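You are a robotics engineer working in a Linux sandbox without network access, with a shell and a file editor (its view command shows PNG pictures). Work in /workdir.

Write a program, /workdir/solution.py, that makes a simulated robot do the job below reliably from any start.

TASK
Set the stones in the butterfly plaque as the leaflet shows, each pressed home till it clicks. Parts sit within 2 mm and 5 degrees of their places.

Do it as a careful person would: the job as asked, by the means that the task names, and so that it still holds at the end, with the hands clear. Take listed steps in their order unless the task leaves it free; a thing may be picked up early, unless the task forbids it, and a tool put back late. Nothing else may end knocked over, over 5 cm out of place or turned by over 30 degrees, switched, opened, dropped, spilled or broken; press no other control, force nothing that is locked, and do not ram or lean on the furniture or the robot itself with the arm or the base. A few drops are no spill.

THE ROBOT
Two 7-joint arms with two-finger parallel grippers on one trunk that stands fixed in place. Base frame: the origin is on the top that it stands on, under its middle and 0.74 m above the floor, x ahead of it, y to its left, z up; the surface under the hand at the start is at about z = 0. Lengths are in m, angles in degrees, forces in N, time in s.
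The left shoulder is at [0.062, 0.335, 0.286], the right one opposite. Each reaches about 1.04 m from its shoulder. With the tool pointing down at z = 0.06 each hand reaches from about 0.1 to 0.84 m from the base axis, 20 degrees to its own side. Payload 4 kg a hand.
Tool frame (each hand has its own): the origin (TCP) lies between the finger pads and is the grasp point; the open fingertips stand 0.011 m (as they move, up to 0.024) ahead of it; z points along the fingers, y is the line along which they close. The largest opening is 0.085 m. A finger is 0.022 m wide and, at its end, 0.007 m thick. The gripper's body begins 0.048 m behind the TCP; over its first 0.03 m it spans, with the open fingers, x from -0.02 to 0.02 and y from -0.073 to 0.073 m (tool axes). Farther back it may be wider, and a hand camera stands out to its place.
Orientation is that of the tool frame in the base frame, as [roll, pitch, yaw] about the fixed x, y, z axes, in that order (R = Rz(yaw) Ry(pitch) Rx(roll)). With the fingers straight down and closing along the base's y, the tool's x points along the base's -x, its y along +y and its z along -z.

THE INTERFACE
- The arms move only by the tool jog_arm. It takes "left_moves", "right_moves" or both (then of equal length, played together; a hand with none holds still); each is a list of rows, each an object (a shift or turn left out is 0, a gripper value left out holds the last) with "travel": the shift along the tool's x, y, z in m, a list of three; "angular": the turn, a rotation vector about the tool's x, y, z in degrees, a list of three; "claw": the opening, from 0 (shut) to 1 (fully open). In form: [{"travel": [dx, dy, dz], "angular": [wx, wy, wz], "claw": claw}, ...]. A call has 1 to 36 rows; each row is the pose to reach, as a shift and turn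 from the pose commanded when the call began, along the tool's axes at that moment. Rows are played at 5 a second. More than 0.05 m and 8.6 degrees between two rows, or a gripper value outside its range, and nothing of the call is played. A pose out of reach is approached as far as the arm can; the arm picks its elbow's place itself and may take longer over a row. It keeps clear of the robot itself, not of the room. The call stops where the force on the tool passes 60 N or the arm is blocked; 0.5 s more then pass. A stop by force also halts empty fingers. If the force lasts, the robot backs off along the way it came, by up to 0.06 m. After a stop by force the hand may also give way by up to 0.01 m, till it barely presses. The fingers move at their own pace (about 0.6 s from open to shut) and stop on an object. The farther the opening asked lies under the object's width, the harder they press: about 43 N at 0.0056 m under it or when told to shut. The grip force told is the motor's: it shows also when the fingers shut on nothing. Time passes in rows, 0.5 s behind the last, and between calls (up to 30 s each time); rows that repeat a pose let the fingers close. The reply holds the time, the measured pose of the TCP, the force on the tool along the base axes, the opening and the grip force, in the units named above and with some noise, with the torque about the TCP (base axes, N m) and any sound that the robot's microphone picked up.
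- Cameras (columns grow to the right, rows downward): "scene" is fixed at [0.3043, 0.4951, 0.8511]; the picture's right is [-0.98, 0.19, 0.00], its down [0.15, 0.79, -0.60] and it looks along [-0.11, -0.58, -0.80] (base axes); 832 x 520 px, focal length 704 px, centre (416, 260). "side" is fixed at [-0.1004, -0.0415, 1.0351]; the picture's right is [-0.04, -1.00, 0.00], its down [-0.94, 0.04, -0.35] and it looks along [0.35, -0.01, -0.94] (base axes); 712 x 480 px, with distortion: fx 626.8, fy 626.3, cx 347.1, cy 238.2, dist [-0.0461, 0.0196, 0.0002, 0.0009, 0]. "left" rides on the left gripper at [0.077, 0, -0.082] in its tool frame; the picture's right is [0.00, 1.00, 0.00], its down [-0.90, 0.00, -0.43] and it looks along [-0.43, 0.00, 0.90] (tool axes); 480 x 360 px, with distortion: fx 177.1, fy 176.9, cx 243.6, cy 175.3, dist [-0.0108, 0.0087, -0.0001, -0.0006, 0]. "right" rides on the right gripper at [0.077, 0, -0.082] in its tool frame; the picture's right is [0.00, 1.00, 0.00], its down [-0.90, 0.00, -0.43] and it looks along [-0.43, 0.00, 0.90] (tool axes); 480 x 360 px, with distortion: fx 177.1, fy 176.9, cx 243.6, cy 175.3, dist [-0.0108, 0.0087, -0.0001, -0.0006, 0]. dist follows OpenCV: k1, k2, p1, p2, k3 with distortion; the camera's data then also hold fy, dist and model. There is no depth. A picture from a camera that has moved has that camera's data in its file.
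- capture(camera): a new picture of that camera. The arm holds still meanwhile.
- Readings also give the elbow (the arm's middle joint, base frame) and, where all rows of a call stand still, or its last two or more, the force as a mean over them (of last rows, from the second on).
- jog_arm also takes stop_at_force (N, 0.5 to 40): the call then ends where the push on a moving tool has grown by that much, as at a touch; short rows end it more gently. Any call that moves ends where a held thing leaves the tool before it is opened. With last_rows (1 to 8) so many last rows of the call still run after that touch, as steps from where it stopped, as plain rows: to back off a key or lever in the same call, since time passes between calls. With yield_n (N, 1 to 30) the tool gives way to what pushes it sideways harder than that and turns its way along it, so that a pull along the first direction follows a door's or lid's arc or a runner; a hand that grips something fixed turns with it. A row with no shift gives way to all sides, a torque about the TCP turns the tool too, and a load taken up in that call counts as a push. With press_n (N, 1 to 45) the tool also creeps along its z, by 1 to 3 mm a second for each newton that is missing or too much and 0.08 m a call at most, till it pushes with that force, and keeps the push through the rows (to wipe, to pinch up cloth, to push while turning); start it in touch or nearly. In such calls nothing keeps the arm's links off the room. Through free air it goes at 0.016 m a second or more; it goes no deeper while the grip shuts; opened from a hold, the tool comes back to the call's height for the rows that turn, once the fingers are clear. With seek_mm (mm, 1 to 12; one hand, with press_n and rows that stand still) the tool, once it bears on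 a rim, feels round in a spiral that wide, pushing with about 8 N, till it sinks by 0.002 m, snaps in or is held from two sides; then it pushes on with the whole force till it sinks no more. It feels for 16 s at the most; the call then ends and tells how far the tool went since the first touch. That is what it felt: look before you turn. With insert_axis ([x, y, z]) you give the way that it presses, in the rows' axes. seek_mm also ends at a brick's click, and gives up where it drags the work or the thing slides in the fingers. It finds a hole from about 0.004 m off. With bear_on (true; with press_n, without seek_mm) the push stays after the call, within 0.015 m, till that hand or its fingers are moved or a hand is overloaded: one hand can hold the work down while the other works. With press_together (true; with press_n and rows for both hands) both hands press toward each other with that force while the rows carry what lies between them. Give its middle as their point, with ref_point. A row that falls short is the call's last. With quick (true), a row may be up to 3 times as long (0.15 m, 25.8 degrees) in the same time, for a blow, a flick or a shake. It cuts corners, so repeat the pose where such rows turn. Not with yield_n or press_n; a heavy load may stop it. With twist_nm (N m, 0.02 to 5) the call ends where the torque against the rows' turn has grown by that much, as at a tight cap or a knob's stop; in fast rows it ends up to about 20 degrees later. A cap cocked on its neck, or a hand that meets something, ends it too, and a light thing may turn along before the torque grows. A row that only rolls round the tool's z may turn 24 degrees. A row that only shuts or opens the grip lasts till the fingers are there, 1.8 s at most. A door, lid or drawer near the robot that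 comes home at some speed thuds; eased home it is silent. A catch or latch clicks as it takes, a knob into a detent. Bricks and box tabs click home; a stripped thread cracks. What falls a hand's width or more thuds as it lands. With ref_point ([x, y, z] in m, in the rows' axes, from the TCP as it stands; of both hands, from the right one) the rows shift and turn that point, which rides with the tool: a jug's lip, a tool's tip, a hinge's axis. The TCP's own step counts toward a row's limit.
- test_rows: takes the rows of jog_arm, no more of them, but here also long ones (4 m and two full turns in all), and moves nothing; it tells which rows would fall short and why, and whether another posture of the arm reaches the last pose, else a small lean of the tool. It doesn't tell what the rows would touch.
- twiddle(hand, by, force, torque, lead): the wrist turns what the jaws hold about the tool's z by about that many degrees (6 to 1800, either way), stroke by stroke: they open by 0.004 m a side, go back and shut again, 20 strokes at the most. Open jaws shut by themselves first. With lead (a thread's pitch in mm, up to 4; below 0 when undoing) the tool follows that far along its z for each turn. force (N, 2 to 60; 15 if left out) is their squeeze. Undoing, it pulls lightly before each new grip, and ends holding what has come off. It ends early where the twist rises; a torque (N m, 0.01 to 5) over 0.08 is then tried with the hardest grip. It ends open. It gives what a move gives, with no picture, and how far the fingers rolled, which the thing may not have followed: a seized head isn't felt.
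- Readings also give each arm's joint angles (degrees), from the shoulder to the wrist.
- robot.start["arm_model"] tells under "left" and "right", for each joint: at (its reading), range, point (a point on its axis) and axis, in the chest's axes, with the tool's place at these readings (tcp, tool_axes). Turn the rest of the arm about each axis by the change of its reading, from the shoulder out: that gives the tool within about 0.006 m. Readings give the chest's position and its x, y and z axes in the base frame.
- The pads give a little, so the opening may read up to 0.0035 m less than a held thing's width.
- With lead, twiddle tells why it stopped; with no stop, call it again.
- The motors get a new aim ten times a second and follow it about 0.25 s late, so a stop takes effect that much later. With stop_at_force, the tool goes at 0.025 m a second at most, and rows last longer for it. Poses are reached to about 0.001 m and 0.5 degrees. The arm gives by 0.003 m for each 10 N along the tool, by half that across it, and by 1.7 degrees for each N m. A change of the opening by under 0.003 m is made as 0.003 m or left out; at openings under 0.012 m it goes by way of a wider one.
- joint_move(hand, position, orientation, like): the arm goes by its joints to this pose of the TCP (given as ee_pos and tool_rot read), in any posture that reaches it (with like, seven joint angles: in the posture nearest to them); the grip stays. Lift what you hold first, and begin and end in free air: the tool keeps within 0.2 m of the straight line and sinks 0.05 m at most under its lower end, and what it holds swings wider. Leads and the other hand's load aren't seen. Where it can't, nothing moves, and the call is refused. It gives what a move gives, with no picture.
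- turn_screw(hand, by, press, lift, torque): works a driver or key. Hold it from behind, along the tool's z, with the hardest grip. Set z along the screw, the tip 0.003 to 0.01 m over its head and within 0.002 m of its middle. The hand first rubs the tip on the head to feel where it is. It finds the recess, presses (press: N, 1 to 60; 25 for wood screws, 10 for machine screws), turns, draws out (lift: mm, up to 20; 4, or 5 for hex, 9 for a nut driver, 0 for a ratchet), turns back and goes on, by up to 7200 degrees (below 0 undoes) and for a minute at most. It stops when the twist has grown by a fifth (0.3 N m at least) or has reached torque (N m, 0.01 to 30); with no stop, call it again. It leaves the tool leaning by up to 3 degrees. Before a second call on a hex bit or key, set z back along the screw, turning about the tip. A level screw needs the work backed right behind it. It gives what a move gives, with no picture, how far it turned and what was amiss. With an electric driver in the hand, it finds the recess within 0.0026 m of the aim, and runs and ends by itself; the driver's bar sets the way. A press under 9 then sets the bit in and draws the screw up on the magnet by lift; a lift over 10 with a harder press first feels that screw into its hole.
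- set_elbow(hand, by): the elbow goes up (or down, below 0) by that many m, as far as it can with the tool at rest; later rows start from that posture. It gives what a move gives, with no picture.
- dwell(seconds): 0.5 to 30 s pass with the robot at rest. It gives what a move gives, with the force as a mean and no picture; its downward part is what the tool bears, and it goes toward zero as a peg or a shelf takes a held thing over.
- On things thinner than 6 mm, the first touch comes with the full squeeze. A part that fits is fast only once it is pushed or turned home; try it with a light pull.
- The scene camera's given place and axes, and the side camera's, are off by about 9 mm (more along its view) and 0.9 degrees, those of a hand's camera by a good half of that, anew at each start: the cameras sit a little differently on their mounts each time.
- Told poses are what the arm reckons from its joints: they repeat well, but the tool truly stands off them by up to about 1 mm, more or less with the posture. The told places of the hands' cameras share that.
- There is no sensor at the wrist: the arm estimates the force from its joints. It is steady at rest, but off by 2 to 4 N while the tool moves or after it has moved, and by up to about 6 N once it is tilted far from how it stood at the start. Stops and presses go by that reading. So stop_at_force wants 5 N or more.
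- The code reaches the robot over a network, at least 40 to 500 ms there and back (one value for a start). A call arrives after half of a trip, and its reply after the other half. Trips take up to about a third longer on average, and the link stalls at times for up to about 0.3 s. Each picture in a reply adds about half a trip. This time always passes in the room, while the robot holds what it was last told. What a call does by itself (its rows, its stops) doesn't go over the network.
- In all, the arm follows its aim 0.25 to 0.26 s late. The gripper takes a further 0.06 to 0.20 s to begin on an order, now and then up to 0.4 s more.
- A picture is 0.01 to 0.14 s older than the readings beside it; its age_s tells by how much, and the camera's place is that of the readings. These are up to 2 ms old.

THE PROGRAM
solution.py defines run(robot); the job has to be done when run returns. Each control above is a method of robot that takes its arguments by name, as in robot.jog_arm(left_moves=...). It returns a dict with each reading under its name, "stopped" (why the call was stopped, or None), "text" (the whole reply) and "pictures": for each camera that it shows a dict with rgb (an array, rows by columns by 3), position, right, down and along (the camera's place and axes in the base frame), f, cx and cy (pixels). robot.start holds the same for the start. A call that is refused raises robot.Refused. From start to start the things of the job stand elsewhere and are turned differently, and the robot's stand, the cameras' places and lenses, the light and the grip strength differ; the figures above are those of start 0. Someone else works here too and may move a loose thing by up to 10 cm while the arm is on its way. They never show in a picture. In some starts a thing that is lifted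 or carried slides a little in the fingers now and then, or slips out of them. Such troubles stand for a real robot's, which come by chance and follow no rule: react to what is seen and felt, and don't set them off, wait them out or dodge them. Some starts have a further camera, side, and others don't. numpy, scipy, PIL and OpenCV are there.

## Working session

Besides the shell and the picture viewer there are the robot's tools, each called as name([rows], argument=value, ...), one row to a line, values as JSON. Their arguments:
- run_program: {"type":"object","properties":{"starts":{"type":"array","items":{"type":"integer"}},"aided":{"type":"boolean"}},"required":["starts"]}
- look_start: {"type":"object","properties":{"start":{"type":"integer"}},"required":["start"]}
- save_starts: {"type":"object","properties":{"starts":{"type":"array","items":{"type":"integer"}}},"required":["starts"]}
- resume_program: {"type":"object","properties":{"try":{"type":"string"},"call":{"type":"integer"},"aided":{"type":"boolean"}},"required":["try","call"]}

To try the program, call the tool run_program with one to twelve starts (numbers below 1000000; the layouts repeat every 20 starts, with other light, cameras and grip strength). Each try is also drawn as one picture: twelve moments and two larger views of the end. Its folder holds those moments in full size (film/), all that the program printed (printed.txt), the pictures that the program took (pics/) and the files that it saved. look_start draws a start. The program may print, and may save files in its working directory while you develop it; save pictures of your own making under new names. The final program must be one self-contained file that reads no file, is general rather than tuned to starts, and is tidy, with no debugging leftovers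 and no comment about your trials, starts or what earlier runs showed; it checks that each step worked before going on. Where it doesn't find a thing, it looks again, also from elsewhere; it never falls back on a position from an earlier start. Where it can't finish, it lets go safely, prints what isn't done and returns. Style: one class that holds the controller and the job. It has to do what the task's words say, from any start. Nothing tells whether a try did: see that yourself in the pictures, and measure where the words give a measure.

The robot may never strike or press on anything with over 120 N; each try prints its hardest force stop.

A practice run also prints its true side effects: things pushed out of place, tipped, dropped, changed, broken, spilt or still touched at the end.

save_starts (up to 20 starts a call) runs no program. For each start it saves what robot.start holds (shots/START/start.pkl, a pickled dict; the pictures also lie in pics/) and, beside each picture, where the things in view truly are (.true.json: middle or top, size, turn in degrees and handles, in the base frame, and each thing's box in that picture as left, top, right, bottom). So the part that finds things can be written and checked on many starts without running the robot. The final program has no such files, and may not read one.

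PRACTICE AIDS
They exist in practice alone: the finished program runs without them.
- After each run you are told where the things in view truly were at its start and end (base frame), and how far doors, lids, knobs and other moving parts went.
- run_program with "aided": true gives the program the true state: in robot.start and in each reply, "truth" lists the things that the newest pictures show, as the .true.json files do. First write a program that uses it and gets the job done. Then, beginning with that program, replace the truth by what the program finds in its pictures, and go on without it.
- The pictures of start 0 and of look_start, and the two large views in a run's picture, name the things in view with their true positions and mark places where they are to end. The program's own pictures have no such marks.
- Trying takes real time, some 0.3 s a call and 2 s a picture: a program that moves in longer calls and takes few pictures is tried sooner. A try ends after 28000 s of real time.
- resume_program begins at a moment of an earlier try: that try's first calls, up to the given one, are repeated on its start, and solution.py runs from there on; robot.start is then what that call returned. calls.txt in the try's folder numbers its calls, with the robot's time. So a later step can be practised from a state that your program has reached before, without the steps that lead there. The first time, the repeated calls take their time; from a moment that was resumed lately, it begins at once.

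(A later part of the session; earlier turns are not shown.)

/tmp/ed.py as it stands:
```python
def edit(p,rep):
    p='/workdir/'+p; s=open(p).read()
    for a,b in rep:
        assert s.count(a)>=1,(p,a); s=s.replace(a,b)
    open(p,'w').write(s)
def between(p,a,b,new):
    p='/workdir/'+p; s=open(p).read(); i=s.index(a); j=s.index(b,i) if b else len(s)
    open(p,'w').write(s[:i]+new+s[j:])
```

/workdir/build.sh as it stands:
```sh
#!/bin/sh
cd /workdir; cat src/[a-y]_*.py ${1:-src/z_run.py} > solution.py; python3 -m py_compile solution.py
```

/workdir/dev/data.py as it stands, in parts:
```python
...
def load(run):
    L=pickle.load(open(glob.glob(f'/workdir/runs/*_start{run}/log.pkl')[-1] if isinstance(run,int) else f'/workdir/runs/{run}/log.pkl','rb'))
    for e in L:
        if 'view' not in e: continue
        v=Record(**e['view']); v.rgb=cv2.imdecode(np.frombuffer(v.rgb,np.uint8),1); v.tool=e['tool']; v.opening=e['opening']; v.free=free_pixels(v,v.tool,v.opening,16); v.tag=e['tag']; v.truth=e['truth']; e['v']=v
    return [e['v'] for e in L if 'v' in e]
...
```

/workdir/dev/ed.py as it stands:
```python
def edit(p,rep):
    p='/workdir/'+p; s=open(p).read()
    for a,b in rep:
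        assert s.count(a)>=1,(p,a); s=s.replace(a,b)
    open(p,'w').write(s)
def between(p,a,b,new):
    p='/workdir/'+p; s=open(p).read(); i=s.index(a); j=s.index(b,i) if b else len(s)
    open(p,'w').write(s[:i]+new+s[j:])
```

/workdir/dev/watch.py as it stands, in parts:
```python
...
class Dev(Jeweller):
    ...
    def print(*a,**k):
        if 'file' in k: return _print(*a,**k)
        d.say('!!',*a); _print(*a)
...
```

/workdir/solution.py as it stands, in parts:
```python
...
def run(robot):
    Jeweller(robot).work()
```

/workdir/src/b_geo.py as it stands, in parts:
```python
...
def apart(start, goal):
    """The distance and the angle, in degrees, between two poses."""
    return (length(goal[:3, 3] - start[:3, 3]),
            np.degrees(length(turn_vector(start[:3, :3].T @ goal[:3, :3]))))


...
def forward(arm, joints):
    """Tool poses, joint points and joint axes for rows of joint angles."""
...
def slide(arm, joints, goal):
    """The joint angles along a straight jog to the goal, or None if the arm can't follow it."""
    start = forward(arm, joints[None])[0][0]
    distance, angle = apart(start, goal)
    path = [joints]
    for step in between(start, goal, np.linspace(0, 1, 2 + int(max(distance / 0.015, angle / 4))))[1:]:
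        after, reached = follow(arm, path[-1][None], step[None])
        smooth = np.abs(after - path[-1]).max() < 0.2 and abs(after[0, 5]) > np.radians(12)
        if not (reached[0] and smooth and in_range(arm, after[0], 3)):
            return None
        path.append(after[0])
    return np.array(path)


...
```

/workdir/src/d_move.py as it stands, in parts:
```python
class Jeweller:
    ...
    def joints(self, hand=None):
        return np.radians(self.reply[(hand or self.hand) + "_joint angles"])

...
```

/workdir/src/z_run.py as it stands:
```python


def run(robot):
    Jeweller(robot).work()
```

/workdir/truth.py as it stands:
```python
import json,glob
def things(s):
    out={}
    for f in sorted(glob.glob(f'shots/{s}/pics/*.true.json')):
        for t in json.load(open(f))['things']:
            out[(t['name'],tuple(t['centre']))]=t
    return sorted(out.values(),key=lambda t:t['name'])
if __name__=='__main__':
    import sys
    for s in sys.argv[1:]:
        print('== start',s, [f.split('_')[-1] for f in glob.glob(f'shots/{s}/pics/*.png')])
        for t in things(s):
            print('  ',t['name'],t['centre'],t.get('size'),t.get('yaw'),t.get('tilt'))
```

run_program(starts=[120,121,122,123,124,125,126,127,128,129])

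```text
start 120: the program ran to its end; ended at 1657 s after 881 calls; force stops 1, the hardest at 60 N; side effects: none; picture: runs/027_start120/film.png
truly, at the start (base frame, m): black round stone middle [0.329, 0.08, 0.008], turned -124.0 degrees; orange oval stone middle [0.188, 0.202, 0.008], turned -78.0 degrees; orange oval stone middle [0.309, -0.256, 0.013], turned 107.0 degrees; teal round stone middle [0.252, 0.161, 0.018], turned 25.0 degrees; pink round stone middle [0.168, 0.082, 0.018], turned 179.0 degrees; purple square stone middle [0.238, 0.113, 0.018], turned -166.0 degrees; white round stone middle [0.114, 0.184, 0.008], turned -69.0 degrees; teal round stone middle [0.167, -0.294, 0.018], turned -57.0 degrees; pink round stone middle [0.241, -0.198, 0.008], turned 2.0 degrees; purple square stone middle [0.155, -0.349, 0.009], turned 150.0 degrees; white round stone middle [0.131, -0.219, 0.008], turned 174.0 degrees; butterfly plaque leaflet middle [0.494, 0.024, 0.133], turned -86.0 degrees; stone board middle [0.22, -0.275, 0.005], turned -90.0 degrees; headscarf middle [0.388, -0.568, 0.026], its own corners [[0.467, -0.513, 0.005], [0.434, -0.589, 0.012], [0.344, -0.707, 0.003], [0.31, -0.52, 0.001]], 26% lying open; butterfly plaque middle [0.231, -0.07, 0.027], turned -90.0 degrees; setting block middle [0.23, -0.07, 0.015], turned -90.0 degrees
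truly, at the end (base frame, m): black round stone middle [0.28, -0.07, 0.034], turned 14.0 degrees; orange oval stone middle [0.194, -0.07, 0.034], turned -89.0 degrees; orange oval stone middle [0.24, -0.07, 0.034], turned -89.0 degrees; teal round stone middle [0.257, -0.028, 0.034], turned 97.0 degrees; pink round stone middle [0.281, -0.146, 0.034], turned 128.0 degrees; purple square stone middle [0.207, -0.106, 0.034], turned -180.0 degrees; white round stone middle [0.177, -0.014, 0.034], turned 39.0 degrees; teal round stone middle [0.257, -0.112, 0.034], turned -125.0 degrees; pink round stone middle [0.281, 0.006, 0.034], turned 32.0 degrees; purple square stone middle [0.207, -0.034, 0.034], turned 90.0 degrees; white round stone middle [0.177, -0.126, 0.034], turned -86.0 degrees
Step 3: the black stone is not where it was seen
Step 3: the black stone has gone from under the hand
All the stones are set.

start 121: the program ran to its end; ended at 1199 s after 568 calls; force stops 0; side effects: none; picture: runs/027_start121/film.png
truly, at the start (base frame, m): black round stone middle [0.371, 0.007, 0.008], turned -178.0 degrees; orange oval stone middle [0.244, 0.032, 0.018], turned 66.0 degrees; orange oval stone middle [0.442, -0.35, 0.009], turned -153.0 degrees; teal round stone middle [0.407, 0.148, 0.013], turned -127.0 degrees; pink round stone middle [0.313, 0.139, 0.018], turned -64.0 degrees; purple square stone middle [0.365, 0.062, 0.018], turned -127.0 degrees; white round stone middle [0.329, 0.084, 0.018], turned 39.0 degrees; teal round stone middle [0.346, -0.273, 0.018], turned 77.0 degrees; pink round stone middle [0.302, -0.349, 0.018], turned -14.0 degrees; purple square stone middle [0.241, -0.268, 0.018], turned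 48.0 degrees; white round stone middle [0.24, -0.391, 0.008], turned 85.0 degrees; headscarf middle [0.488, -0.618, 0.026], its own corners [[0.567, -0.563, 0.005], [0.534, -0.639, 0.012], [0.444, -0.758, 0.003], [0.41, -0.57, 0.001]], 26% lying open; butterfly plaque leaflet middle [0.591, -0.15, 0.133], turned -92.0 degrees; butterfly plaque middle [0.331, -0.12, 0.027], turned -90.0 degrees; setting block middle [0.33, -0.12, 0.015], turned -90.0 degrees; stone board middle [0.32, -0.325, 0.005], turned -90.0 degrees
truly, at the end (base frame, m): black round stone middle [0.38, -0.12, 0.034], turned -10.0 degrees; orange oval stone middle [0.294, -0.12, 0.034], turned 91.0 degrees; orange oval stone middle [0.34, -0.12, 0.034], turned 91.0 degrees; teal round stone middle [0.358, -0.162, 0.034], turned -130.0 degrees; pink round stone middle [0.381, -0.044, 0.034], turned -103.0 degrees; purple square stone middle [0.308, -0.156, 0.034], turned -90.0 degrees; white round stone middle [0.277, -0.065, 0.034], turned 30.0 degrees; teal round stone middle [0.357, -0.078, 0.034], turned 175.0 degrees; pink round stone middle [0.382, -0.196, 0.034], turned 44.0 degrees; purple square stone middle [0.307, -0.084, 0.034], turned 90.0 degrees; white round stone middle [0.278, -0.177, 0.034], turned 153.0 degrees
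All the stones are set.

start 122: the program ran to its end; ended at 1533 s after 729 calls; force stops 0; side effects: none; picture: runs/027_start122/film.png
truly, at the start (base frame, m): black round stone middle [0.427, 0.086, 0.008], turned 144.0 degrees; orange oval stone middle [0.4, 0.215, 0.008], turned -101.0 degrees; orange oval stone middle [0.368, -0.33, 0.018], turned -147.0 degrees; teal round stone middle [0.268, 0.169, 0.018], turned -180.0 degrees; pink round stone middle [0.262, 0.095, 0.018], turned 74.0 degrees; purple square stone middle [0.363, 0.111, 0.018], turned 25.0 degrees; white round stone middle [0.423, 0.137, 0.008], turned -152.0 degrees; teal round stone middle [0.409, -0.247, 0.013], turned 99.0 degrees; pink round stone middle [0.303, -0.208, 0.008], turned 131.0 degrees; purple square stone middle [0.345, -0.259, 0.018], turned 83.0 degrees; white round stone middle [0.213, -0.258, 0.008], turned 108.0 degrees; butterfly plaque leaflet middle [0.587, -0.055, 0.133], turned -86.0 degrees; stone board middle [0.32, 0.128, 0.005], turned -92.0 degrees; butterfly plaque middle [0.331, -0.07, 0.027], turned -90.0 degrees; setting block middle [0.33, -0.07, 0.015], turned -90.0 degrees; headscarf middle [0.488, -0.568, 0.026], its own corners [[0.567, -0.513, 0.005], [0.534, -0.589, 0.012], [0.444, -0.707, 0.003], [0.41, -0.52, 0.001]], 26% lying open
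truly, at the end (base frame, m): black round stone middle [0.38, -0.071, 0.034], turned 57.0 degrees; orange oval stone middle [0.34, -0.071, 0.034], turned -89.0 degrees; orange oval stone middle [0.294, -0.071, 0.034], turned -89.0 degrees; teal round stone middle [0.357, -0.113, 0.034], turned 175.0 degrees; pink round stone middle [0.381, -0.147, 0.034], turned 150.0 degrees; purple square stone middle [0.307, -0.107, 0.034], turned 0.0 degrees; white round stone middle [0.277, -0.015, 0.034], turned 169.0 degrees; teal round stone middle [0.357, -0.029, 0.034], turned 44.0 degrees; pink round stone middle [0.381, 0.005, 0.034], turned 95.0 degrees; purple square stone middle [0.307, -0.035, 0.034], turned 90.0 degrees; white round stone middle [0.277, -0.127, 0.034], turned -160.0 degrees
Step 1: stopped in row 5 (right hand): the held thing left the tool; the commanded pose is now the measured one
Trying another way: the right hand is off by 45 mm and 96 degrees
All the stones are set.

start 123: the program ran to its end; ended at 1189 s after 616 calls; force stops 0; side effects: none; picture: runs/027_start123/film.png
truly, at the start (base frame, m): black round stone middle [0.262, 0.215, 0.018], turned 61.0 degrees; orange oval stone middle [0.132, 0.301, 0.008], turned -60.0 degrees; orange oval stone middle [0.288, -0.267, 0.008], turned 101.0 degrees; teal round stone middle [0.312, 0.187, 0.013], turned -58.0 degrees; pink round stone middle [0.131, 0.247, 0.008], turned 149.0 degrees; purple square stone middle [0.231, 0.249, 0.018], turned 74.0 degrees; white round stone middle [0.229, 0.287, 0.018], turned -172.0 degrees; teal round stone middle [0.221, -0.182, 0.018], turned -91.0 degrees; pink round stone middle [0.31, -0.192, 0.008], turned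 -41.0 degrees; purple square stone middle [0.125, -0.228, 0.008], turned -61.0 degrees; white round stone middle [0.196, -0.109, 0.008], turned -24.0 degrees; butterfly plaque leaflet middle [0.482, 0.088, 0.133], turned -98.0 degrees; stone board middle [0.22, 0.235, 0.005], turned -90.0 degrees; stone board middle [0.22, -0.175, 0.005], turned -90.0 degrees; butterfly plaque middle [0.231, 0.03, 0.027], turned -90.0 degrees; setting block middle [0.23, 0.03, 0.015], turned -90.0 degrees
truly, at the end (base frame, m): black round stone middle [0.28, 0.03, 0.034], turned 77.0 degrees; orange oval stone middle [0.194, 0.03, 0.034], turned -89.0 degrees; orange oval stone middle [0.24, 0.03, 0.034], turned 91.0 degrees; teal round stone middle [0.257, -0.012, 0.034], turned -80.0 degrees; pink round stone middle [0.281, -0.046, 0.034], turned 144.0 degrees; purple square stone middle [0.207, 0.066, 0.034], turned 0.0 degrees; white round stone middle [0.177, -0.026, 0.034], turned -158.0 degrees; teal round stone middle [0.257, 0.072, 0.034], turned -58.0 degrees; pink round stone middle [0.281, 0.106, 0.034], turned 20.0 degrees; purple square stone middle [0.207, -0.006, 0.034], turned -1.0 degrees; white round stone middle [0.177, 0.086, 0.034], turned 26.0 degrees
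Trying another way: the left hand is off by 34 mm and 73 degrees
All the stones are set.

start 124: the program ran to its end; ended at 1383 s after 683 calls; force stops 0; side effects: none; picture: runs/027_start124/film.png
truly, at the start (base frame, m): black round stone middle [0.349, 0.158, 0.008], turned 162.0 degrees; orange oval stone middle [0.369, 0.271, 0.018], turned 71.0 degrees; orange oval stone middle [0.206, -0.146, 0.008], turned -28.0 degrees; teal round stone middle [0.32, 0.261, 0.018], turned -90.0 degrees; pink round stone middle [0.299, 0.193, 0.018], turned -126.0 degrees; purple square stone middle [0.417, 0.219, 0.009], turned -52.0 degrees; white round stone middle [0.26, 0.158, 0.008], turned 98.0 degrees; teal round stone middle [0.309, -0.241, 0.013], turned 106.0 degrees; pink round stone middle [0.321, -0.101, 0.008], turned -7.0 degrees; purple square stone middle [0.396, -0.185, 0.018], turned -54.0 degrees; white round stone middle [0.25, -0.12, 0.018], turned 97.0 degrees; butterfly plaque leaflet middle [0.597, -0.012, 0.133], turned -87.0 degrees; stone board middle [0.32, -0.175, 0.005], turned -90.0 degrees; stone board middle [0.32, 0.235, 0.005], turned -90.0 degrees; butterfly plaque middle [0.331, 0.03, 0.027], turned -90.0 degrees; setting block middle [0.33, 0.03, 0.015], turned -90.0 degrees
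truly, at the end (base frame, m): black round stone middle [0.38, 0.03, 0.034], turned -43.0 degrees; orange oval stone middle [0.294, 0.029, 0.034], turned 91.0 degrees; orange oval stone middle [0.34, 0.029, 0.034], turned 91.0 degrees; teal round stone middle [0.357, 0.071, 0.034], turned -132.0 degrees; pink round stone middle [0.381, -0.046, 0.034], turned -81.0 degrees; purple square stone middle [0.307, -0.007, 0.034], turned 0.0 degrees; white round stone middle [0.277, -0.027, 0.034], turned -64.0 degrees; teal round stone middle [0.357, -0.013, 0.034], turned 135.0 degrees; pink round stone middle [0.381, 0.106, 0.034], turned -123.0 degrees; purple square stone middle [0.307, 0.065, 0.034], turned -90.0 degrees; white round stone middle [0.277, 0.085, 0.034], turned 142.0 degrees
Trying another way: the left hand is off by 85 mm and 160 degrees
All the stones are set.

start 125: the program ran to its end; ended at 1023 s after 523 calls; force stops 0; side effects: none; picture: runs/027_start125/film.png
truly, at the start (base frame, m): black round stone middle [0.346, 0.13, 0.018], turned -108.0 degrees; orange oval stone middle [0.334, 0.098, 0.018], turned -91.0 degrees; orange oval stone middle [0.21, -0.207, 0.009], turned 0.0 degrees; teal round stone middle [0.229, 0.191, 0.018], turned 62.0 degrees; pink round stone middle [0.26, 0.101, 0.018], turned 75.0 degrees; purple square stone middle [0.314, 0.142, 0.018], turned -87.0 degrees; white round stone middle [0.354, 0.194, 0.008], turned 23.0 degrees; teal round stone middle [0.19, -0.33, 0.018], turned 120.0 degrees; pink round stone middle [0.285, -0.222, 0.018], turned -137.0 degrees; purple square stone middle [0.244, -0.292, 0.018], turned -80.0 degrees; white round stone middle [0.356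, -0.316, 0.008], turned -48.0 degrees; butterfly plaque leaflet middle [0.539, 0.056, 0.133], turned -93.0 degrees; stone board middle [0.276, 0.136, 0.005], turned -98.0 degrees; butterfly plaque middle [0.281, -0.07, 0.027], turned -90.0 degrees; setting block middle [0.28, -0.07, 0.015], turned -90.0 degrees; stone board middle [0.264, -0.279, 0.005], turned -86.0 degrees
truly, at the end (base frame, m): black round stone middle [0.33, -0.071, 0.034], turned -94.0 degrees; orange oval stone middle [0.244, -0.071, 0.034], turned -89.0 degrees; orange oval stone middle [0.29, -0.071, 0.034], turned -90.0 degrees; teal round stone middle [0.307, -0.029, 0.034], turned 110.0 degrees; pink round stone middle [0.331, -0.147, 0.034], turned 135.0 degrees; purple square stone middle [0.257, -0.107, 0.034], turned -90.0 degrees; white round stone middle [0.227, -0.015, 0.034], turned -110.0 degrees; teal round stone middle [0.307, -0.113, 0.034], turned 76.0 degrees; pink round stone middle [0.331, 0.005, 0.034], turned -158.0 degrees; purple square stone middle [0.257, -0.035, 0.034], turned -90.0 degrees; white round stone middle [0.227, -0.127, 0.034], turned -5.0 degrees
All the stones are set.

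start 126: the program ran to its end; ended at 1220 s after 647 calls; force stops 0; side effects: none; picture: runs/027_start126/film.png
truly, at the start (base frame, m): black round stone middle [0.321, 0.222, 0.018], turned 141.0 degrees; orange oval stone middle [0.443, 0.223, 0.009], turned 74.0 degrees; orange oval stone middle [0.259, -0.155, 0.018], turned 92.0 degrees; teal round stone middle [0.409, 0.177, 0.013], turned -87.0 degrees; pink round stone middle [0.192, 0.198, 0.008], turned -90.0 degrees; purple square stone middle [0.287, 0.247, 0.018], turned -11.0 degrees; white round stone middle [0.226, 0.274, 0.008], turned -92.0 degrees; teal round stone middle [0.365, -0.216, 0.018], turned -87.0 degrees; pink round stone middle [0.284, -0.197, 0.018], turned 3.0 degrees; purple square stone middle [0.291, -0.119, 0.018], turned -66.0 degrees; white round stone middle [0.229, -0.247, 0.008], turned 166.0 degrees; butterfly plaque leaflet middle [0.577, -0.029, 0.133], turned -81.0 degrees; stone board middle [0.307, -0.165, 0.005], turned -85.0 degrees; stone board middle [0.32, 0.235, 0.005], turned -90.0 degrees; butterfly plaque middle [0.331, 0.03, 0.027], turned -90.0 degrees; setting block middle [0.33, 0.03, 0.015], turned -90.0 degrees
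truly, at the end (base frame, m): black round stone middle [0.38, 0.029, 0.034], turned 101.0 degrees; orange oval stone middle [0.34, 0.03, 0.034], turned -89.0 degrees; orange oval stone middle [0.294, 0.03, 0.034], turned 90.0 degrees; teal round stone middle [0.357, 0.072, 0.034], turned -92.0 degrees; pink round stone middle [0.38, -0.047, 0.034], turned -24.0 degrees; purple square stone middle [0.307, -0.006, 0.034], turned 0.0 degrees; white round stone middle [0.277, -0.026, 0.034], turned -168.0 degrees; teal round stone middle [0.357, -0.012, 0.034], turned -101.0 degrees; pink round stone middle [0.382, 0.105, 0.034], turned 35.0 degrees; purple square stone middle [0.307, 0.066, 0.034], turned -91.0 degrees; white round stone middle [0.278, 0.086, 0.034], turned 47.0 degrees
Step 7: stopped in row 4 (right hand): the held thing left the tool; the commanded pose is now the measured one
All the stones are set.

start 127: the program ran to its end; ended at 1186 s after 626 calls; force stops 0; side effects: none; picture: runs/027_start127/film.png
truly, at the start (base frame, m): black round stone middle [0.272, 0.214, 0.008], turned -174.0 degrees; orange oval stone middle [0.259, 0.087, 0.018], turned 4.0 degrees; orange oval stone middle [0.229, -0.262, 0.011], turned -9.0 degrees; teal round stone middle [0.279, 0.16, 0.018], turned -105.0 degrees; pink round stone middle [0.212, 0.171, 0.008], turned -138.0 degrees; purple square stone middle [0.395, 0.11, 0.018], turned 75.0 degrees; white round stone middle [0.353, 0.098, 0.018], turned -164.0 degrees; teal round stone middle [0.409, -0.278, 0.013], turned 100.0 degrees; pink round stone middle [0.433, -0.191, 0.008], turned 132.0 degrees; purple square stone middle [0.215, -0.314, 0.009], turned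 0.0 degrees; white round stone middle [0.321, -0.289, 0.018], turned 37.0 degrees; butterfly plaque leaflet middle [0.578, 0.041, 0.133], turned -97.0 degrees; stone board middle [0.319, 0.142, 0.005], turned -82.0 degrees; butterfly plaque middle [0.331, -0.07, 0.027], turned -90.0 degrees; stone board middle [0.32, -0.275, 0.005], turned -90.0 degrees; setting block middle [0.33, -0.07, 0.015], turned -90.0 degrees
truly, at the end (base frame, m): black round stone middle [0.38, -0.071, 0.034], turned 155.0 degrees; orange oval stone middle [0.294, -0.071, 0.034], turned 91.0 degrees; orange oval stone middle [0.34, -0.071, 0.034], turned 92.0 degrees; teal round stone middle [0.357, -0.113, 0.034], turned -110.0 degrees; pink round stone middle [0.381, -0.147, 0.034], turned 46.0 degrees; purple square stone middle [0.307, -0.035, 0.034], turned 90.0 degrees; white round stone middle [0.277, -0.127, 0.034], turned -164.0 degrees; teal round stone middle [0.357, -0.029, 0.034], turned 73.0 degrees; pink round stone middle [0.381, 0.005, 0.034], turned -124.0 degrees; purple square stone middle [0.307, -0.107, 0.034], turned -90.0 degrees; white round stone middle [0.277, -0.015, 0.034], turned 102.0 degrees
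All the stones are set.

start 128: the program ran to its end; ended at 1572 s after 842 calls; force stops 0; side effects: none; picture: runs/027_start128/film.png
truly, at the start (base frame, m): black round stone middle [0.228, 0.251, 0.018], turned 132.0 degrees; orange oval stone middle [0.3, 0.219, 0.009], turned 62.0 degrees; orange oval stone middle [0.312, -0.235, 0.009], turned 91.0 degrees; teal round stone middle [0.281, 0.26, 0.018], turned 166.0 degrees; pink round stone middle [0.188, 0.235, 0.018], turned -129.0 degrees; purple square stone middle [0.114, 0.283, 0.008], turned 21.0 degrees; white round stone middle [0.225, 0.192, 0.018], turned -84.0 degrees; teal round stone middle [0.126, -0.206, 0.013], turned -118.0 degrees; pink round stone middle [0.208, -0.212, 0.018], turned 42.0 degrees; purple square stone middle [0.123, -0.113, 0.009], turned -34.0 degrees; white round stone middle [0.194, -0.11, 0.008], turned -178.0 degrees; butterfly plaque leaflet middle [0.48, -0.015, 0.133], turned -82.0 degrees; stone board middle [0.217, -0.18, 0.005], turned -89.0 degrees; stone board middle [0.209, 0.239, 0.005], turned -101.0 degrees; butterfly plaque middle [0.231, 0.03, 0.027], turned -90.0 degrees; setting block middle [0.23, 0.03, 0.015], turned -90.0 degrees
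truly, at the end (base frame, m): black round stone middle [0.281, 0.03, 0.034], turned 134.0 degrees; orange oval stone middle [0.241, 0.03, 0.034], turned 91.0 degrees; orange oval stone middle [0.195, 0.03, 0.034], turned 92.0 degrees; teal round stone middle [0.258, 0.072, 0.034], turned 91.0 degrees; pink round stone middle [0.281, -0.046, 0.034], turned -85.0 degrees; purple square stone middle [0.208, 0.066, 0.034], turned -90.0 degrees; white round stone middle [0.177, -0.026, 0.034], turned -110.0 degrees; teal round stone middle [0.257, -0.012, 0.034], turned -52.0 degrees; pink round stone middle [0.282, 0.106, 0.034], turned 21.0 degrees; purple square stone middle [0.207, -0.006, 0.034], turned -91.0 degrees; white round stone middle [0.178, 0.086, 0.034], turned -150.0 degrees
Step 3: the black stone is not where it was seen
Step 3: the black stone is not where it was seen
Step 6: stopped in row 6 (right hand): the held thing left the tool; the commanded pose is now the measured one
All the stones are set.

start 129: the program ran to its end; ended at 1537 s after 754 calls; force stops 0; side effects: none; picture: runs/027_start129/film.png
truly, at the start (base frame, m): black round stone middle [0.293, 0.107, 0.008], turned -147.0 degrees; orange oval stone middle [0.351, 0.137, 0.018], turned 144.0 degrees; orange oval stone middle [0.363, -0.144, 0.008], turned -100.0 degrees; teal round stone middle [0.231, 0.226, 0.013], turned 35.0 degrees; pink round stone middle [0.408, 0.219, 0.008], turned -33.0 degrees; purple square stone middle [0.346, 0.207, 0.018], turned -76.0 degrees; white round stone middle [0.318, 0.252, 0.008], turned 29.0 degrees; teal round stone middle [0.264, -0.321, 0.008], turned 164.0 degrees; pink round stone middle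 [0.39, -0.269, 0.018], turned 150.0 degrees; purple square stone middle [0.31, -0.193, 0.018], turned 130.0 degrees; white round stone middle [0.41, -0.24, 0.008], turned 83.0 degrees; stone board middle [0.32, 0.185, 0.005], turned -90.0 degrees; butterfly plaque middle [0.331, -0.02, 0.027], turned -90.0 degrees; setting block middle [0.33, -0.02, 0.015], turned -90.0 degrees; butterfly plaque leaflet middle [0.582, -0.125, 0.133], turned -86.0 degrees; stone board middle [0.317, -0.225, 0.005], turned -94.0 degrees
truly, at the end (base frame, m): black round stone middle [0.38, -0.02, 0.034], turned 65.0 degrees; orange oval stone middle [0.294, -0.02, 0.034], turned 91.0 degrees; orange oval stone middle [0.34, -0.02, 0.034], turned 91.0 degrees; teal round stone middle [0.357, -0.062, 0.034], turned -12.0 degrees; pink round stone middle [0.381, -0.096, 0.034], turned -35.0 degrees; purple square stone middle [0.307, 0.016, 0.034], turned -90.0 degrees; white round stone middle [0.277, -0.077, 0.034], turned -12.0 degrees; teal round stone middle [0.357, 0.022, 0.034], turned 120.0 degrees; pink round stone middle [0.381, 0.056, 0.034], turned 147.0 degrees; purple square stone middle [0.307, -0.056, 0.034], turned -180.0 degrees; white round stone middle [0.277, 0.035, 0.034], turned -152.0 degrees
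Step 1: the hand did not get down to the orange stone: stopped in row 5 (right hand): the force on the tool changed by as much as was asked; the commanded pose now lies on the row's line, as far along as the tool got
Step 4: stopped in row 3 (left hand): the held thing left the tool; the commanded pose is now the measured one
All the stones are set.
```

```bash
cd /workdir && cp solution.py dev/solution_v027.py; python3 - <<'E'
import json,glob
d='runs/027_start120/'
calls=[l.split() for l in open(d+'calls.txt')]
fs=sorted((f for f in glob.glob(d+'pics/*.json') if not f.split('/')[-1].startswith('000')),key=lambda f:int(f.split('/')[-1].split('_')[0]))
it=iter(fs); run=[]; last=None; t=0
print(set(' '.join(c[3:]) for c in calls))
for c in calls:
    dt=float(c[1])-t; t=float(c[1])
    if c[3]=='capture':
        if len(run)>=11: print(last,' '.join(run))
        f=next(it); p=json.load(open(f))['position']; last='%s %s %s'%(c[0],f.split('/')[-1][:-5],[round(x,2) for x in p]); run=[]
    else: run.append(('J' if c[3]=='joint_move' else '')+'%.1f'%dt)
print(last,' '.join(run))
E
```

```text
{'jog_arm', 'capture', 'joint_move'}
81 102_right [0.41, -0.26, 0.14] 1.4 2.4 1.1 1.2 J7.6 1.2 2.7 1.0 1.2 1.6 3.0
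118 144_right [0.16, -0.07, 0.15] 1.3 2.5 6.0 0.7 0.8 0.8 0.8 0.8 1.1 1.2 1.2 1.2 2.4
190 223_right [0.27, -0.07, 0.15] 1.3 2.7 6.0 0.7 0.8 0.8 1.2 1.6 1.2 1.4 2.0
222 259_right [0.38, -0.02, 0.11] 1.3 2.3 1.2 1.2 1.7 3.2 2.8 1.0 1.1 1.4 2.2 J2.4 J2.3 1.2
394 440_left [0.2, -0.07, 0.15] 1.3 2.8 0.7 0.8 0.8 1.2 1.1 1.2 1.2 2.4 0.8 0.8 0.8 0.8 0.8 1.2 1.0 1.1 1.4 2.5
431 478_left [0.2, -0.08, 0.15] 1.3 2.4 0.8 0.7 0.8 0.8 0.8 1.2 1.2 1.1 1.2 J3.1 1.1
482 531_left [0.22, -0.05, 0.15] 1.3 2.0 1.1 1.2 2.1 1.1 1.2 2.7 0.8 0.8 0.7 0.8 0.8 0.8 1.2 1.3 1.2 1.4 1.5 J4.0 1.2
512 562_left [0.16, -0.34, 0.18] 1.2 2.4 1.0 1.2 1.8 2.8 1.0 1.1 1.4 J3.1 J2.5 1.1
533 584_left [0.22, -0.38, 0.14] 1.3 2.4 1.2 1.2 J4.5 J3.7 2.0 2.8 1.0 1.2 1.3 1.6
568 620_left [0.21, -0.11, 0.15] 1.3 2.6 0.8 0.8 0.8 0.7 0.8 0.8 1.2 1.0 1.1 1.4 2.3
598 651_left [0.28, -0.11, 0.15] 1.2 3.0 0.8 0.8 0.7 0.8 0.8 0.8 1.2 0.9 1.2 1.4 1.8
625 679_left [0.25, -0.28, 0.14] 1.3 2.3 1.2 1.2 J8.5 1.2 2.8 1.0 1.1 1.4 1.6
646 700_left [0.22, -0.35, 0.14] 1.3 2.4 1.0 1.2 2.3 J4.1 J4.3 1.2 2.8 1.0 1.2 1.4 1.6
688 743_left [0.24, -0.06, 0.15] 1.4 2.7 0.7 0.8 0.8 0.8 1.2 0.9 1.2 1.4 J5.5 1.2
719 775_left [0.24, -0.08, 0.15] 1.3 2.6 0.8 0.7 0.8 0.8 0.9 0.7 1.2 1.0 1.2 1.4 2.5
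746 803_right [0.14, 0.24, 0.16] 1.4 2.3 1.0 1.2 J4.6 J2.5 J2.3 1.1 2.8 1.0 1.2 1.4 J4.6 J4.2 1.1
772 831_right [0.26, 0.31, 0.13] 1.3 2.4 1.0 1.2 2.3 5.0 2.7 1.0 1.2 1.4 2.3 J3.6 1.4
802 861_right [0.23, -0.07, 0.15] 1.2 2.4 0.7 0.8 0.8 0.8 1.2 1.1 1.2 1.4 3.5 1.2
865 926_left [0.23, -0.07, 0.15] 1.2 2.4 0.8 0.8 0.7 0.8 0.8 0.8 1.2 1.3 1.2 1.2 J4.1 J3.7 1.2
```

```bash
cd /workdir && cat > solution.py <<'E'
def run(robot):
    print(" | ".join(l for l in robot.start["text"].split("\n") if not any(k in l for k in ("joint", "chest", "elbow", "rot", "moment"))))
E
```

```text
(no output)
```

resume_program(try="runs/027_start120", call=127)

```text
start 120: the program ran to its end; ended at 264 s after 0 calls; force stops 0; side effects: fly tail is still touched; picture: runs/028_start120/film.png
truly, at the start (base frame, m): black round stone middle [0.329, 0.08, 0.008], turned -124.0 degrees; orange oval stone middle [0.188, 0.202, 0.008], turned -78.0 degrees; orange oval stone middle [0.309, -0.256, 0.013], turned 107.0 degrees; teal round stone middle [0.252, 0.161, 0.018], turned 25.0 degrees; pink round stone middle [0.168, 0.082, 0.018], turned 179.0 degrees; purple square stone middle [0.238, 0.113, 0.018], turned -166.0 degrees; white round stone middle [0.114, 0.184, 0.008], turned -69.0 degrees; teal round stone middle [0.167, -0.294, 0.018], turned -57.0 degrees; pink round stone middle [0.241, -0.198, 0.008], turned 2.0 degrees; purple square stone middle [0.155, -0.349, 0.009], turned 150.0 degrees; white round stone middle [0.131, -0.219, 0.008], turned 174.0 degrees; butterfly plaque leaflet middle [0.494, 0.024, 0.133], turned -86.0 degrees; stone board middle [0.22, -0.275, 0.005], turned -90.0 degrees; headscarf middle [0.388, -0.568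, 0.026], its own corners [[0.467, -0.513, 0.005], [0.434, -0.589, 0.012], [0.344, -0.707, 0.003], [0.31, -0.52, 0.001]], 26% lying open; butterfly plaque middle [0.231, -0.07, 0.027], turned -90.0 degrees; setting block middle [0.23, -0.07, 0.015], turned -90.0 degrees
truly, at the end (base frame, m): black round stone middle [0.329, 0.08, 0.008], turned -124.0 degrees; orange oval stone middle [0.188, 0.202, 0.008], turned -78.0 degrees; orange oval stone middle [0.24, -0.07, 0.034], turned -90.0 degrees; teal round stone middle [0.252, 0.161, 0.018], turned 25.0 degrees; pink round stone middle [0.168, 0.082, 0.018], turned 179.0 degrees; purple square stone middle [0.238, 0.113, 0.018], turned -166.0 degrees; white round stone middle [0.114, 0.184, 0.008], turned -69.0 degrees; teal round stone middle [0.167, -0.294, 0.018], turned -57.0 degrees; pink round stone middle [0.241, -0.198, 0.008], turned 2.0 degrees; purple square stone middle [0.155, -0.349, 0.009], turned 150.0 degrees; white round stone middle [0.131, -0.219, 0.008], turned 174.0 degrees; butterfly plaque middle [0.231, -0.07, 0.027], turned -90.0 degrees; setting block middle [0.23, -0.07, 0.015], turned -90.0 degrees; stone board middle [0.22, -0.275, 0.005], turned -90.0 degrees; stone board middle [0.22, 0.135, 0.005], turned -90.0 degrees; butterfly plaque leaflet middle [0.494, 0.024, 0.133], turned -86.0 degrees
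clock: 263.6 | left_ee_pos: [0.3909, 0.4366, 0.5396] | left_ft_force: [-0.6, 1.5, -1.2] | left_opening: 0.085 | left_gripper_force: 0.0 | right_ee_pos: [0.2393, -0.0704, 0.0558] | right_ft_force: [-3.6, 1.6, 3.6] | right_opening: 0.0179 | right_gripper_force: 47.0
```

resume_program(try="runs/027_start120", call=409)

```text
start 120: the program ran to its end; ended at 812 s after 0 calls; force stops 1, the hardest at 60 N; side effects: fly plaque is still touched; fly head is still touched; picture: runs/029_start120/film.png
truly, at the start (base frame, m): black round stone middle [0.329, 0.08, 0.008], turned -124.0 degrees; orange oval stone middle [0.188, 0.202, 0.008], turned -78.0 degrees; orange oval stone middle [0.309, -0.256, 0.013], turned 107.0 degrees; teal round stone middle [0.252, 0.161, 0.018], turned 25.0 degrees; pink round stone middle [0.168, 0.082, 0.018], turned 179.0 degrees; purple square stone middle [0.238, 0.113, 0.018], turned -166.0 degrees; white round stone middle [0.114, 0.184, 0.008], turned -69.0 degrees; teal round stone middle [0.167, -0.294, 0.018], turned -57.0 degrees; pink round stone middle [0.241, -0.198, 0.008], turned 2.0 degrees; purple square stone middle [0.155, -0.349, 0.009], turned 150.0 degrees; white round stone middle [0.131, -0.219, 0.008], turned 174.0 degrees; butterfly plaque leaflet middle [0.494, 0.024, 0.133], turned -86.0 degrees; stone board middle [0.22, -0.275, 0.005], turned -90.0 degrees; headscarf middle [0.388, -0.568, 0.026], its own corners [[0.467, -0.513, 0.005], [0.434, -0.589, 0.012], [0.344, -0.707, 0.003], [0.31, -0.52, 0.001]], 26% lying open; butterfly plaque middle [0.231, -0.07, 0.027], turned -90.0 degrees; setting block middle [0.23, -0.07, 0.015], turned -90.0 degrees
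truly, at the end (base frame, m): black round stone middle [0.28, -0.072, 0.034], turned 13.0 degrees; orange oval stone middle [0.193, -0.07, 0.034], turned -89.0 degrees; orange oval stone middle [0.239, -0.071, 0.034], turned -90.0 degrees; teal round stone middle [0.252, 0.161, 0.018], turned 25.0 degrees; pink round stone middle [0.168, 0.081, 0.018], turned 179.0 degrees; purple square stone middle [0.238, 0.113, 0.018], turned -166.0 degrees; white round stone middle [0.114, 0.184, 0.008], turned -69.0 degrees; teal round stone middle [0.167, -0.294, 0.018], turned -57.0 degrees; pink round stone middle [0.241, -0.198, 0.008], turned 2.0 degrees; purple square stone middle [0.155, -0.349, 0.009], turned 150.0 degrees; white round stone middle [0.131, -0.219, 0.008], turned 174.0 degrees; butterfly plaque middle [0.23, -0.071, 0.027], turned -90.0 degrees; setting block middle [0.23, -0.07, 0.015], turned -90.0 degrees; stone board middle [0.22, -0.275, 0.005], turned -90.0 degrees; stone board middle [0.22, 0.134, 0.005], turned -90.0 degrees; butterfly plaque leaflet middle [0.494, 0.024, 0.133], turned -86.0 degrees
clock: 811.9 | left_ee_pos: [0.2793, -0.0718, 0.0555] | left_ft_force: [-4.2, 7.7, 24.7] | left_opening: 0.0156 | left_gripper_force: 46.9 | right_ee_pos: [0.3935, -0.4374, 0.5374] | right_ft_force: [-1.0, 1.9, -0.2] | right_opening: 0.0846 | right_gripper_force: 0.1 | heard: snap | stops so far: 1, the hardest at 60 N
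```

resume_program(try="runs/027_start120", call=399)

```text
start 120: the program ran to its end; ended at 801 s after 0 calls; force stops 0; side effects: fly head is still touched; picture: runs/030_start120/film.png
truly, at the start (base frame, m): black round stone middle [0.329, 0.08, 0.008], turned -124.0 degrees; orange oval stone middle [0.188, 0.202, 0.008], turned -78.0 degrees; orange oval stone middle [0.309, -0.256, 0.013], turned 107.0 degrees; teal round stone middle [0.252, 0.161, 0.018], turned 25.0 degrees; pink round stone middle [0.168, 0.082, 0.018], turned 179.0 degrees; purple square stone middle [0.238, 0.113, 0.018], turned -166.0 degrees; white round stone middle [0.114, 0.184, 0.008], turned -69.0 degrees; teal round stone middle [0.167, -0.294, 0.018], turned -57.0 degrees; pink round stone middle [0.241, -0.198, 0.008], turned 2.0 degrees; purple square stone middle [0.155, -0.349, 0.009], turned 150.0 degrees; white round stone middle [0.131, -0.219, 0.008], turned 174.0 degrees; butterfly plaque leaflet middle [0.494, 0.024, 0.133], turned -86.0 degrees; stone board middle [0.22, -0.275, 0.005], turned -90.0 degrees; headscarf middle [0.388, -0.568, 0.026], its own corners [[0.467, -0.513, 0.005], [0.434, -0.589, 0.012], [0.344, -0.707, 0.003], [0.31, -0.52, 0.001]], 26% lying open; butterfly plaque middle [0.231, -0.07, 0.027], turned -90.0 degrees; setting block middle [0.23, -0.07, 0.015], turned -90.0 degrees
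truly, at the end (base frame, m): black round stone middle [0.28, -0.071, 0.035], turned 13.0 degrees; orange oval stone middle [0.194, -0.07, 0.034], turned -90.0 degrees; orange oval stone middle [0.24, -0.071, 0.034], turned -90.0 degrees; teal round stone middle [0.252, 0.161, 0.018], turned 25.0 degrees; pink round stone middle [0.168, 0.081, 0.018], turned 179.0 degrees; purple square stone middle [0.238, 0.113, 0.018], turned -166.0 degrees; white round stone middle [0.114, 0.184, 0.008], turned -69.0 degrees; teal round stone middle [0.167, -0.294, 0.018], turned -57.0 degrees; pink round stone middle [0.241, -0.198, 0.008], turned 2.0 degrees; purple square stone middle [0.155, -0.349, 0.009], turned 150.0 degrees; white round stone middle [0.131, -0.219, 0.008], turned 174.0 degrees; butterfly plaque middle [0.231, -0.07, 0.027], turned -91.0 degrees; setting block middle [0.23, -0.07, 0.015], turned -90.0 degrees; stone board middle [0.22, -0.275, 0.005], turned -90.0 degrees; stone board middle [0.22, 0.134, 0.005], turned -90.0 degrees; butterfly plaque leaflet middle [0.494, 0.024, 0.133], turned -86.0 degrees
clock: 800.8 | left_ee_pos: [0.2797, -0.0715, 0.0559] | left_ft_force: [-5.0, 7.7, 15.3] | left_opening: 0.0156 | left_gripper_force: 46.9 | right_ee_pos: [0.3936, -0.4374, 0.5373] | right_ft_force: [-0.9, 2.0, -0.2] | right_opening: 0.0846 | right_gripper_force: 0.1
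```

resume_program(try="runs/027_start120", call=400)

```text
start 120: the program ran to its end; ended at 802 s after 0 calls; force stops 1, the hardest at 60 N; side effects: fly head is still touched; picture: runs/031_start120/film.png
truly, at the start (base frame, m): black round stone middle [0.329, 0.08, 0.008], turned -124.0 degrees; orange oval stone middle [0.188, 0.202, 0.008], turned -78.0 degrees; orange oval stone middle [0.309, -0.256, 0.013], turned 107.0 degrees; teal round stone middle [0.252, 0.161, 0.018], turned 25.0 degrees; pink round stone middle [0.168, 0.082, 0.018], turned 179.0 degrees; purple square stone middle [0.238, 0.113, 0.018], turned -166.0 degrees; white round stone middle [0.114, 0.184, 0.008], turned -69.0 degrees; teal round stone middle [0.167, -0.294, 0.018], turned -57.0 degrees; pink round stone middle [0.241, -0.198, 0.008], turned 2.0 degrees; purple square stone middle [0.155, -0.349, 0.009], turned 150.0 degrees; white round stone middle [0.131, -0.219, 0.008], turned 174.0 degrees; butterfly plaque leaflet middle [0.494, 0.024, 0.133], turned -86.0 degrees; stone board middle [0.22, -0.275, 0.005], turned -90.0 degrees; headscarf middle [0.388, -0.568, 0.026], its own corners [[0.467, -0.513, 0.005], [0.434, -0.589, 0.012], [0.344, -0.707, 0.003], [0.31, -0.52, 0.001]], 26% lying open; butterfly plaque middle [0.231, -0.07, 0.027], turned -90.0 degrees; setting block middle [0.23, -0.07, 0.015], turned -90.0 degrees
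truly, at the end (base frame, m): black round stone middle [0.28, -0.071, 0.035], turned 13.0 degrees; orange oval stone middle [0.194, -0.07, 0.034], turned -89.0 degrees; orange oval stone middle [0.24, -0.071, 0.034], turned -90.0 degrees; teal round stone middle [0.252, 0.161, 0.018], turned 25.0 degrees; pink round stone middle [0.168, 0.081, 0.018], turned 179.0 degrees; purple square stone middle [0.238, 0.113, 0.018], turned -166.0 degrees; white round stone middle [0.114, 0.184, 0.008], turned -69.0 degrees; teal round stone middle [0.167, -0.294, 0.018], turned -57.0 degrees; pink round stone middle [0.241, -0.198, 0.008], turned 2.0 degrees; purple square stone middle [0.155, -0.349, 0.009], turned 150.0 degrees; white round stone middle [0.131, -0.219, 0.008], turned 174.0 degrees; butterfly plaque middle [0.231, -0.071, 0.027], turned -90.0 degrees; setting block middle [0.23, -0.07, 0.015], turned -90.0 degrees; stone board middle [0.22, -0.275, 0.005], turned -90.0 degrees; stone board middle [0.22, 0.134, 0.005], turned -90.0 degrees; butterfly plaque leaflet middle [0.494, 0.024, 0.133], turned -86.0 degrees
clock: 802.0 | left_ee_pos: [0.2796, -0.0717, 0.0562] | left_ft_force: [-2.2, 1.7, 0.8] | left_opening: 0.0156 | left_gripper_force: 46.9 | right_ee_pos: [0.3936, -0.4374, 0.5372] | right_ft_force: [-1.0, 1.8, -0.3] | right_opening: 0.0846 | right_gripper_force: 0.1 | stops so far: 1, the hardest at 60 N | stopped in row 1 (left hand): the force on the tool passed its limit at 60 N (the readings are from after the stop); the commanded pose is now the measured one
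```

```bash
cd /workdir && cp dev/solution_v027.py solution.py; export OMP_NUM_THREADS=1; python3 - <<'E'
import json,glob,numpy as np
from scipy.spatial.transform import Rotation as R
def rot(f):
    j=json.load(open(f)); return R.from_matrix(np.array([j['right'],j['down'],j['along']]).T)
n=0
for d in ['runs/024_start110/','runs/024_start111/','runs/024_start117/','runs/027_start122/','runs/027_start123/','runs/027_start124/']:
    calls=[l.split() for l in open(d+'calls.txt')]
    fs=sorted((f for f in glob.glob(d+'pics/*.json') if not f.split('/')[-1].startswith('000')),key=lambda f:int(f.split('/')[-1].split('_')[0]))
    it=iter(fs); run=[]; last=None; t=0
    for c in calls:
        dt=float(c[1])-t; t=float(c[1])
        if c[3]=='capture':
            f=next(it)
            if last and last[-8:]==f[-8:] and len(run)<=3:
                a=np.degrees((rot(last).inv()*rot(f)).magnitude())
                if a>172 and not any('J' in r for r in run): print(d[-4:-1],c[0],'%.1f'%a,run)
            last=f; run=[]
        else: run.append(('J' if c[3]=='joint_move' else '')+'%.1f'%dt)
E
grep -n -B8 "Trying another" runs/01[2-5]_*/log.txt | cut -c1-190 | grep "pick\|aim\|SHORT\|Trying"; sed -n 1,60p dev/fake.py | head -80
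```

```text
runs/012_start40/log.txt-195- 913 1696.7 pick left head -7 lean -7 slope 0 alpha -7 w 16.0 gap 8 u -4.8 v 3.5 cost 0.70
runs/012_start40/log.txt-200- 936 1746.0 SHORT m can: row 11 (row 11: the arm would meet the robot's body; short by 0.005 m and 9.0 degrees) right_ee_pos: [0.3944, -0.4378, 0.5377] right_too
runs/012_start40/log.txt:201: 936 1749.2 !! Trying another way: the left hand did not arrive
runs/015_start57/log.txt-95- 468  773.3   aim pic 106 head -135 seat moved [-0.1  0.1  0.4] share 1.00 n 115 TRUE pin err [-1.4  0.3  0.9] tilt 0
runs/015_start57/log.txt-100- 486  793.8 SHORT  row 10 (row 10: joint 7 at its end (1 is at the shoulder); short by 0.002 m and 4.0 degrees) right 
runs/015_start57/log.txt:101: 486  797.6 !! Trying another way: the right hand did not arrive
"""kinematic stand-in for the robot, for checking planning code offline"""
import sys,pickle; sys.path.insert(0,'/workdir')
import solution as S, numpy as np
from truth import things
from scipy.spatial.transform import Rotation
class Fake:
    class Refused(Exception): pass
    def __init__(s,n):
        s.start=pickle.load(open(f'/workdir/shots/{n}/start.pkl','rb')); s.T=things(n); s.arms={h:S.arm_model(s.start,h) for h in S.HANDS}
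        s.q={h:np.radians(s.start[h+'_joint angles']) for h in S.HANDS}; s.w={h:.085 for h in S.HANDS}; s.t=0; s.calls=0; s.start={**s.start,**s.rep()}
    def tool(s,h): return S.forward(s.arms[h],s.q[h][None])[0][0]
    def rep(s):
        r=dict(clock=round(s.t,1),stopped=None,text=''); s.calls+=1
        for h in S.HANDS:
            T=s.tool(h); r.update({h+'_ee_pos':T[:3,3],h+'_tool_rot':Rotation.from_matrix(T[:3,:3]).as_euler('xyz',degrees=True),h+'_joint angles':np.degrees(s.q[h]),h+'_opening':s.w[h],h+'_ft_force':[0,0,0]})
        return r
    def jog_arm(s,**k):
        h='left' if 'left_moves' in k else 'right'; T=s.tool(h); assert len(k[h+'_moves'])<=36
        for r in k[h+'_moves']:
            p=S.slide(s.arms[h],s.q[h],T@S.pose(r['travel'],S.turn(np.radians(r['angular']))))
            if p is None: print('SHORT'); break
            s.q[h]=p[-1]; s.t+=.2
            if 'claw' in r: s.w[h]=r['claw']*.085
        s.t+=.8; return s.rep()
    def joint_move(s,hand,position,orientation,like):
        s.t+=1.2+np.abs(np.degrees(s.q[hand])-like).max()/20; s.q[hand]=np.radians(like); return s.rep()
    def capture(s,camera):
        C=s.tool(camera)@S.pose(S.CAMERA_MOUNT,Rotation.from_euler('xyz',[-25.46,0,90],degrees=True).as_matrix())
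        p=dict(s.start['pictures'][camera],position=C[:3,3],right=C[:3,0],down=C[:3,1],along=C[:3,2])
        return dict(pictures={camera:p},truth=s.T)
if __name__=='__main__':
    import os,time; os.chdir('/tmp')
    import truth; 
    for n in sys.argv[1:]:
        os.chdir('/workdir'); f=Fake(int(n)); os.chdir('/tmp'); t=time.time(); print('==',n); S.run(f); print(f.calls,'calls %.1f s'%(time.time()-t))
```

```bash
cd /workdir && export OMP_NUM_THREADS=1; python3 - <<'E'
import json,glob,numpy as np
from scipy.spatial.transform import Rotation as R
def cam(f):
    j=json.load(open(f)); return R.from_matrix(np.array([j['right'],j['down'],j['along']]).T),np.array(j['position'])
big=[]
for d in sorted(glob.glob('runs/02[347]_*/')):
    calls=[l.split() for l in open(d+'calls.txt')]
    fs=sorted((f for f in glob.glob(d+'pics/*.json') if not f.split('/')[-1].startswith('000')),key=lambda f:int(f.split('/')[-1].split('_')[0]))
    it=iter(fs); run=[]; last=None; t=0
    for c in calls:
        dt=float(c[1])-t; t=float(c[1])
        if c[3]=='capture':
            f=next(it)
            if last and last[-8:]==f[-8:] and len(run)==1 and run[0][0]!='J':
                a=np.degrees((cam(last)[0].inv()*cam(f)[0]).magnitude())
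                if a>100: big.append(a)
                if a>172: print(d[-4:-1],c[0],'%.1f'%a,run)
            last=f; run=[]
        else: run.append(('J' if c[3]=='joint_move' else '')+'%.1f'%dt)
print(np.histogram(big,[100,115,130,145,160,172,181]))
E
```

```text
109 134 179.8 ['7.5']
109 295 180.0 ['6.9']
113 360 179.7 ['6.0']
126 101 179.7 ['6.4']
128 721 179.8 ['6.5']
(array([ 3, 72,  1, 25,  0,  5]), array([100, 115, 130, 145, 160, 172, 181]))
```

```bash
cd /workdir && python3 - <<'E'
exec(open('/workdir/dev/ed.py').read())
edit('src/b_geo.py',[('''    """The joint angles along a straight jog to the goal, or None if the arm can't follow it."""
    start = forward(arm, joints[None])[0][0]
    distance, angle = apart(start, goal)
''','''    """The joint angles along a straight jog to the goal, or None if the arm can't be relied on to follow it."""
    start = forward(arm, joints[None])[0][0]
    distance, angle = apart(start, goal)
    if angle > 170:  # A half turn might go either way round.
        return None
''')])
E
./build.sh && awk 'length>120' solution.py | wc -l; diff solution.py dev/solution_v027.py; cp solution.py dev/solution_v032.py
```

```text
0
221c221
<     """The joint angles along a straight jog to the goal, or None if the arm can't be relied on to follow it."""
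---
>     """The joint angles along a straight jog to the goal, or None if the arm can't follow it."""
224,225d223
<     if angle > 170:  # A half turn might go either way round.
<         return None
```

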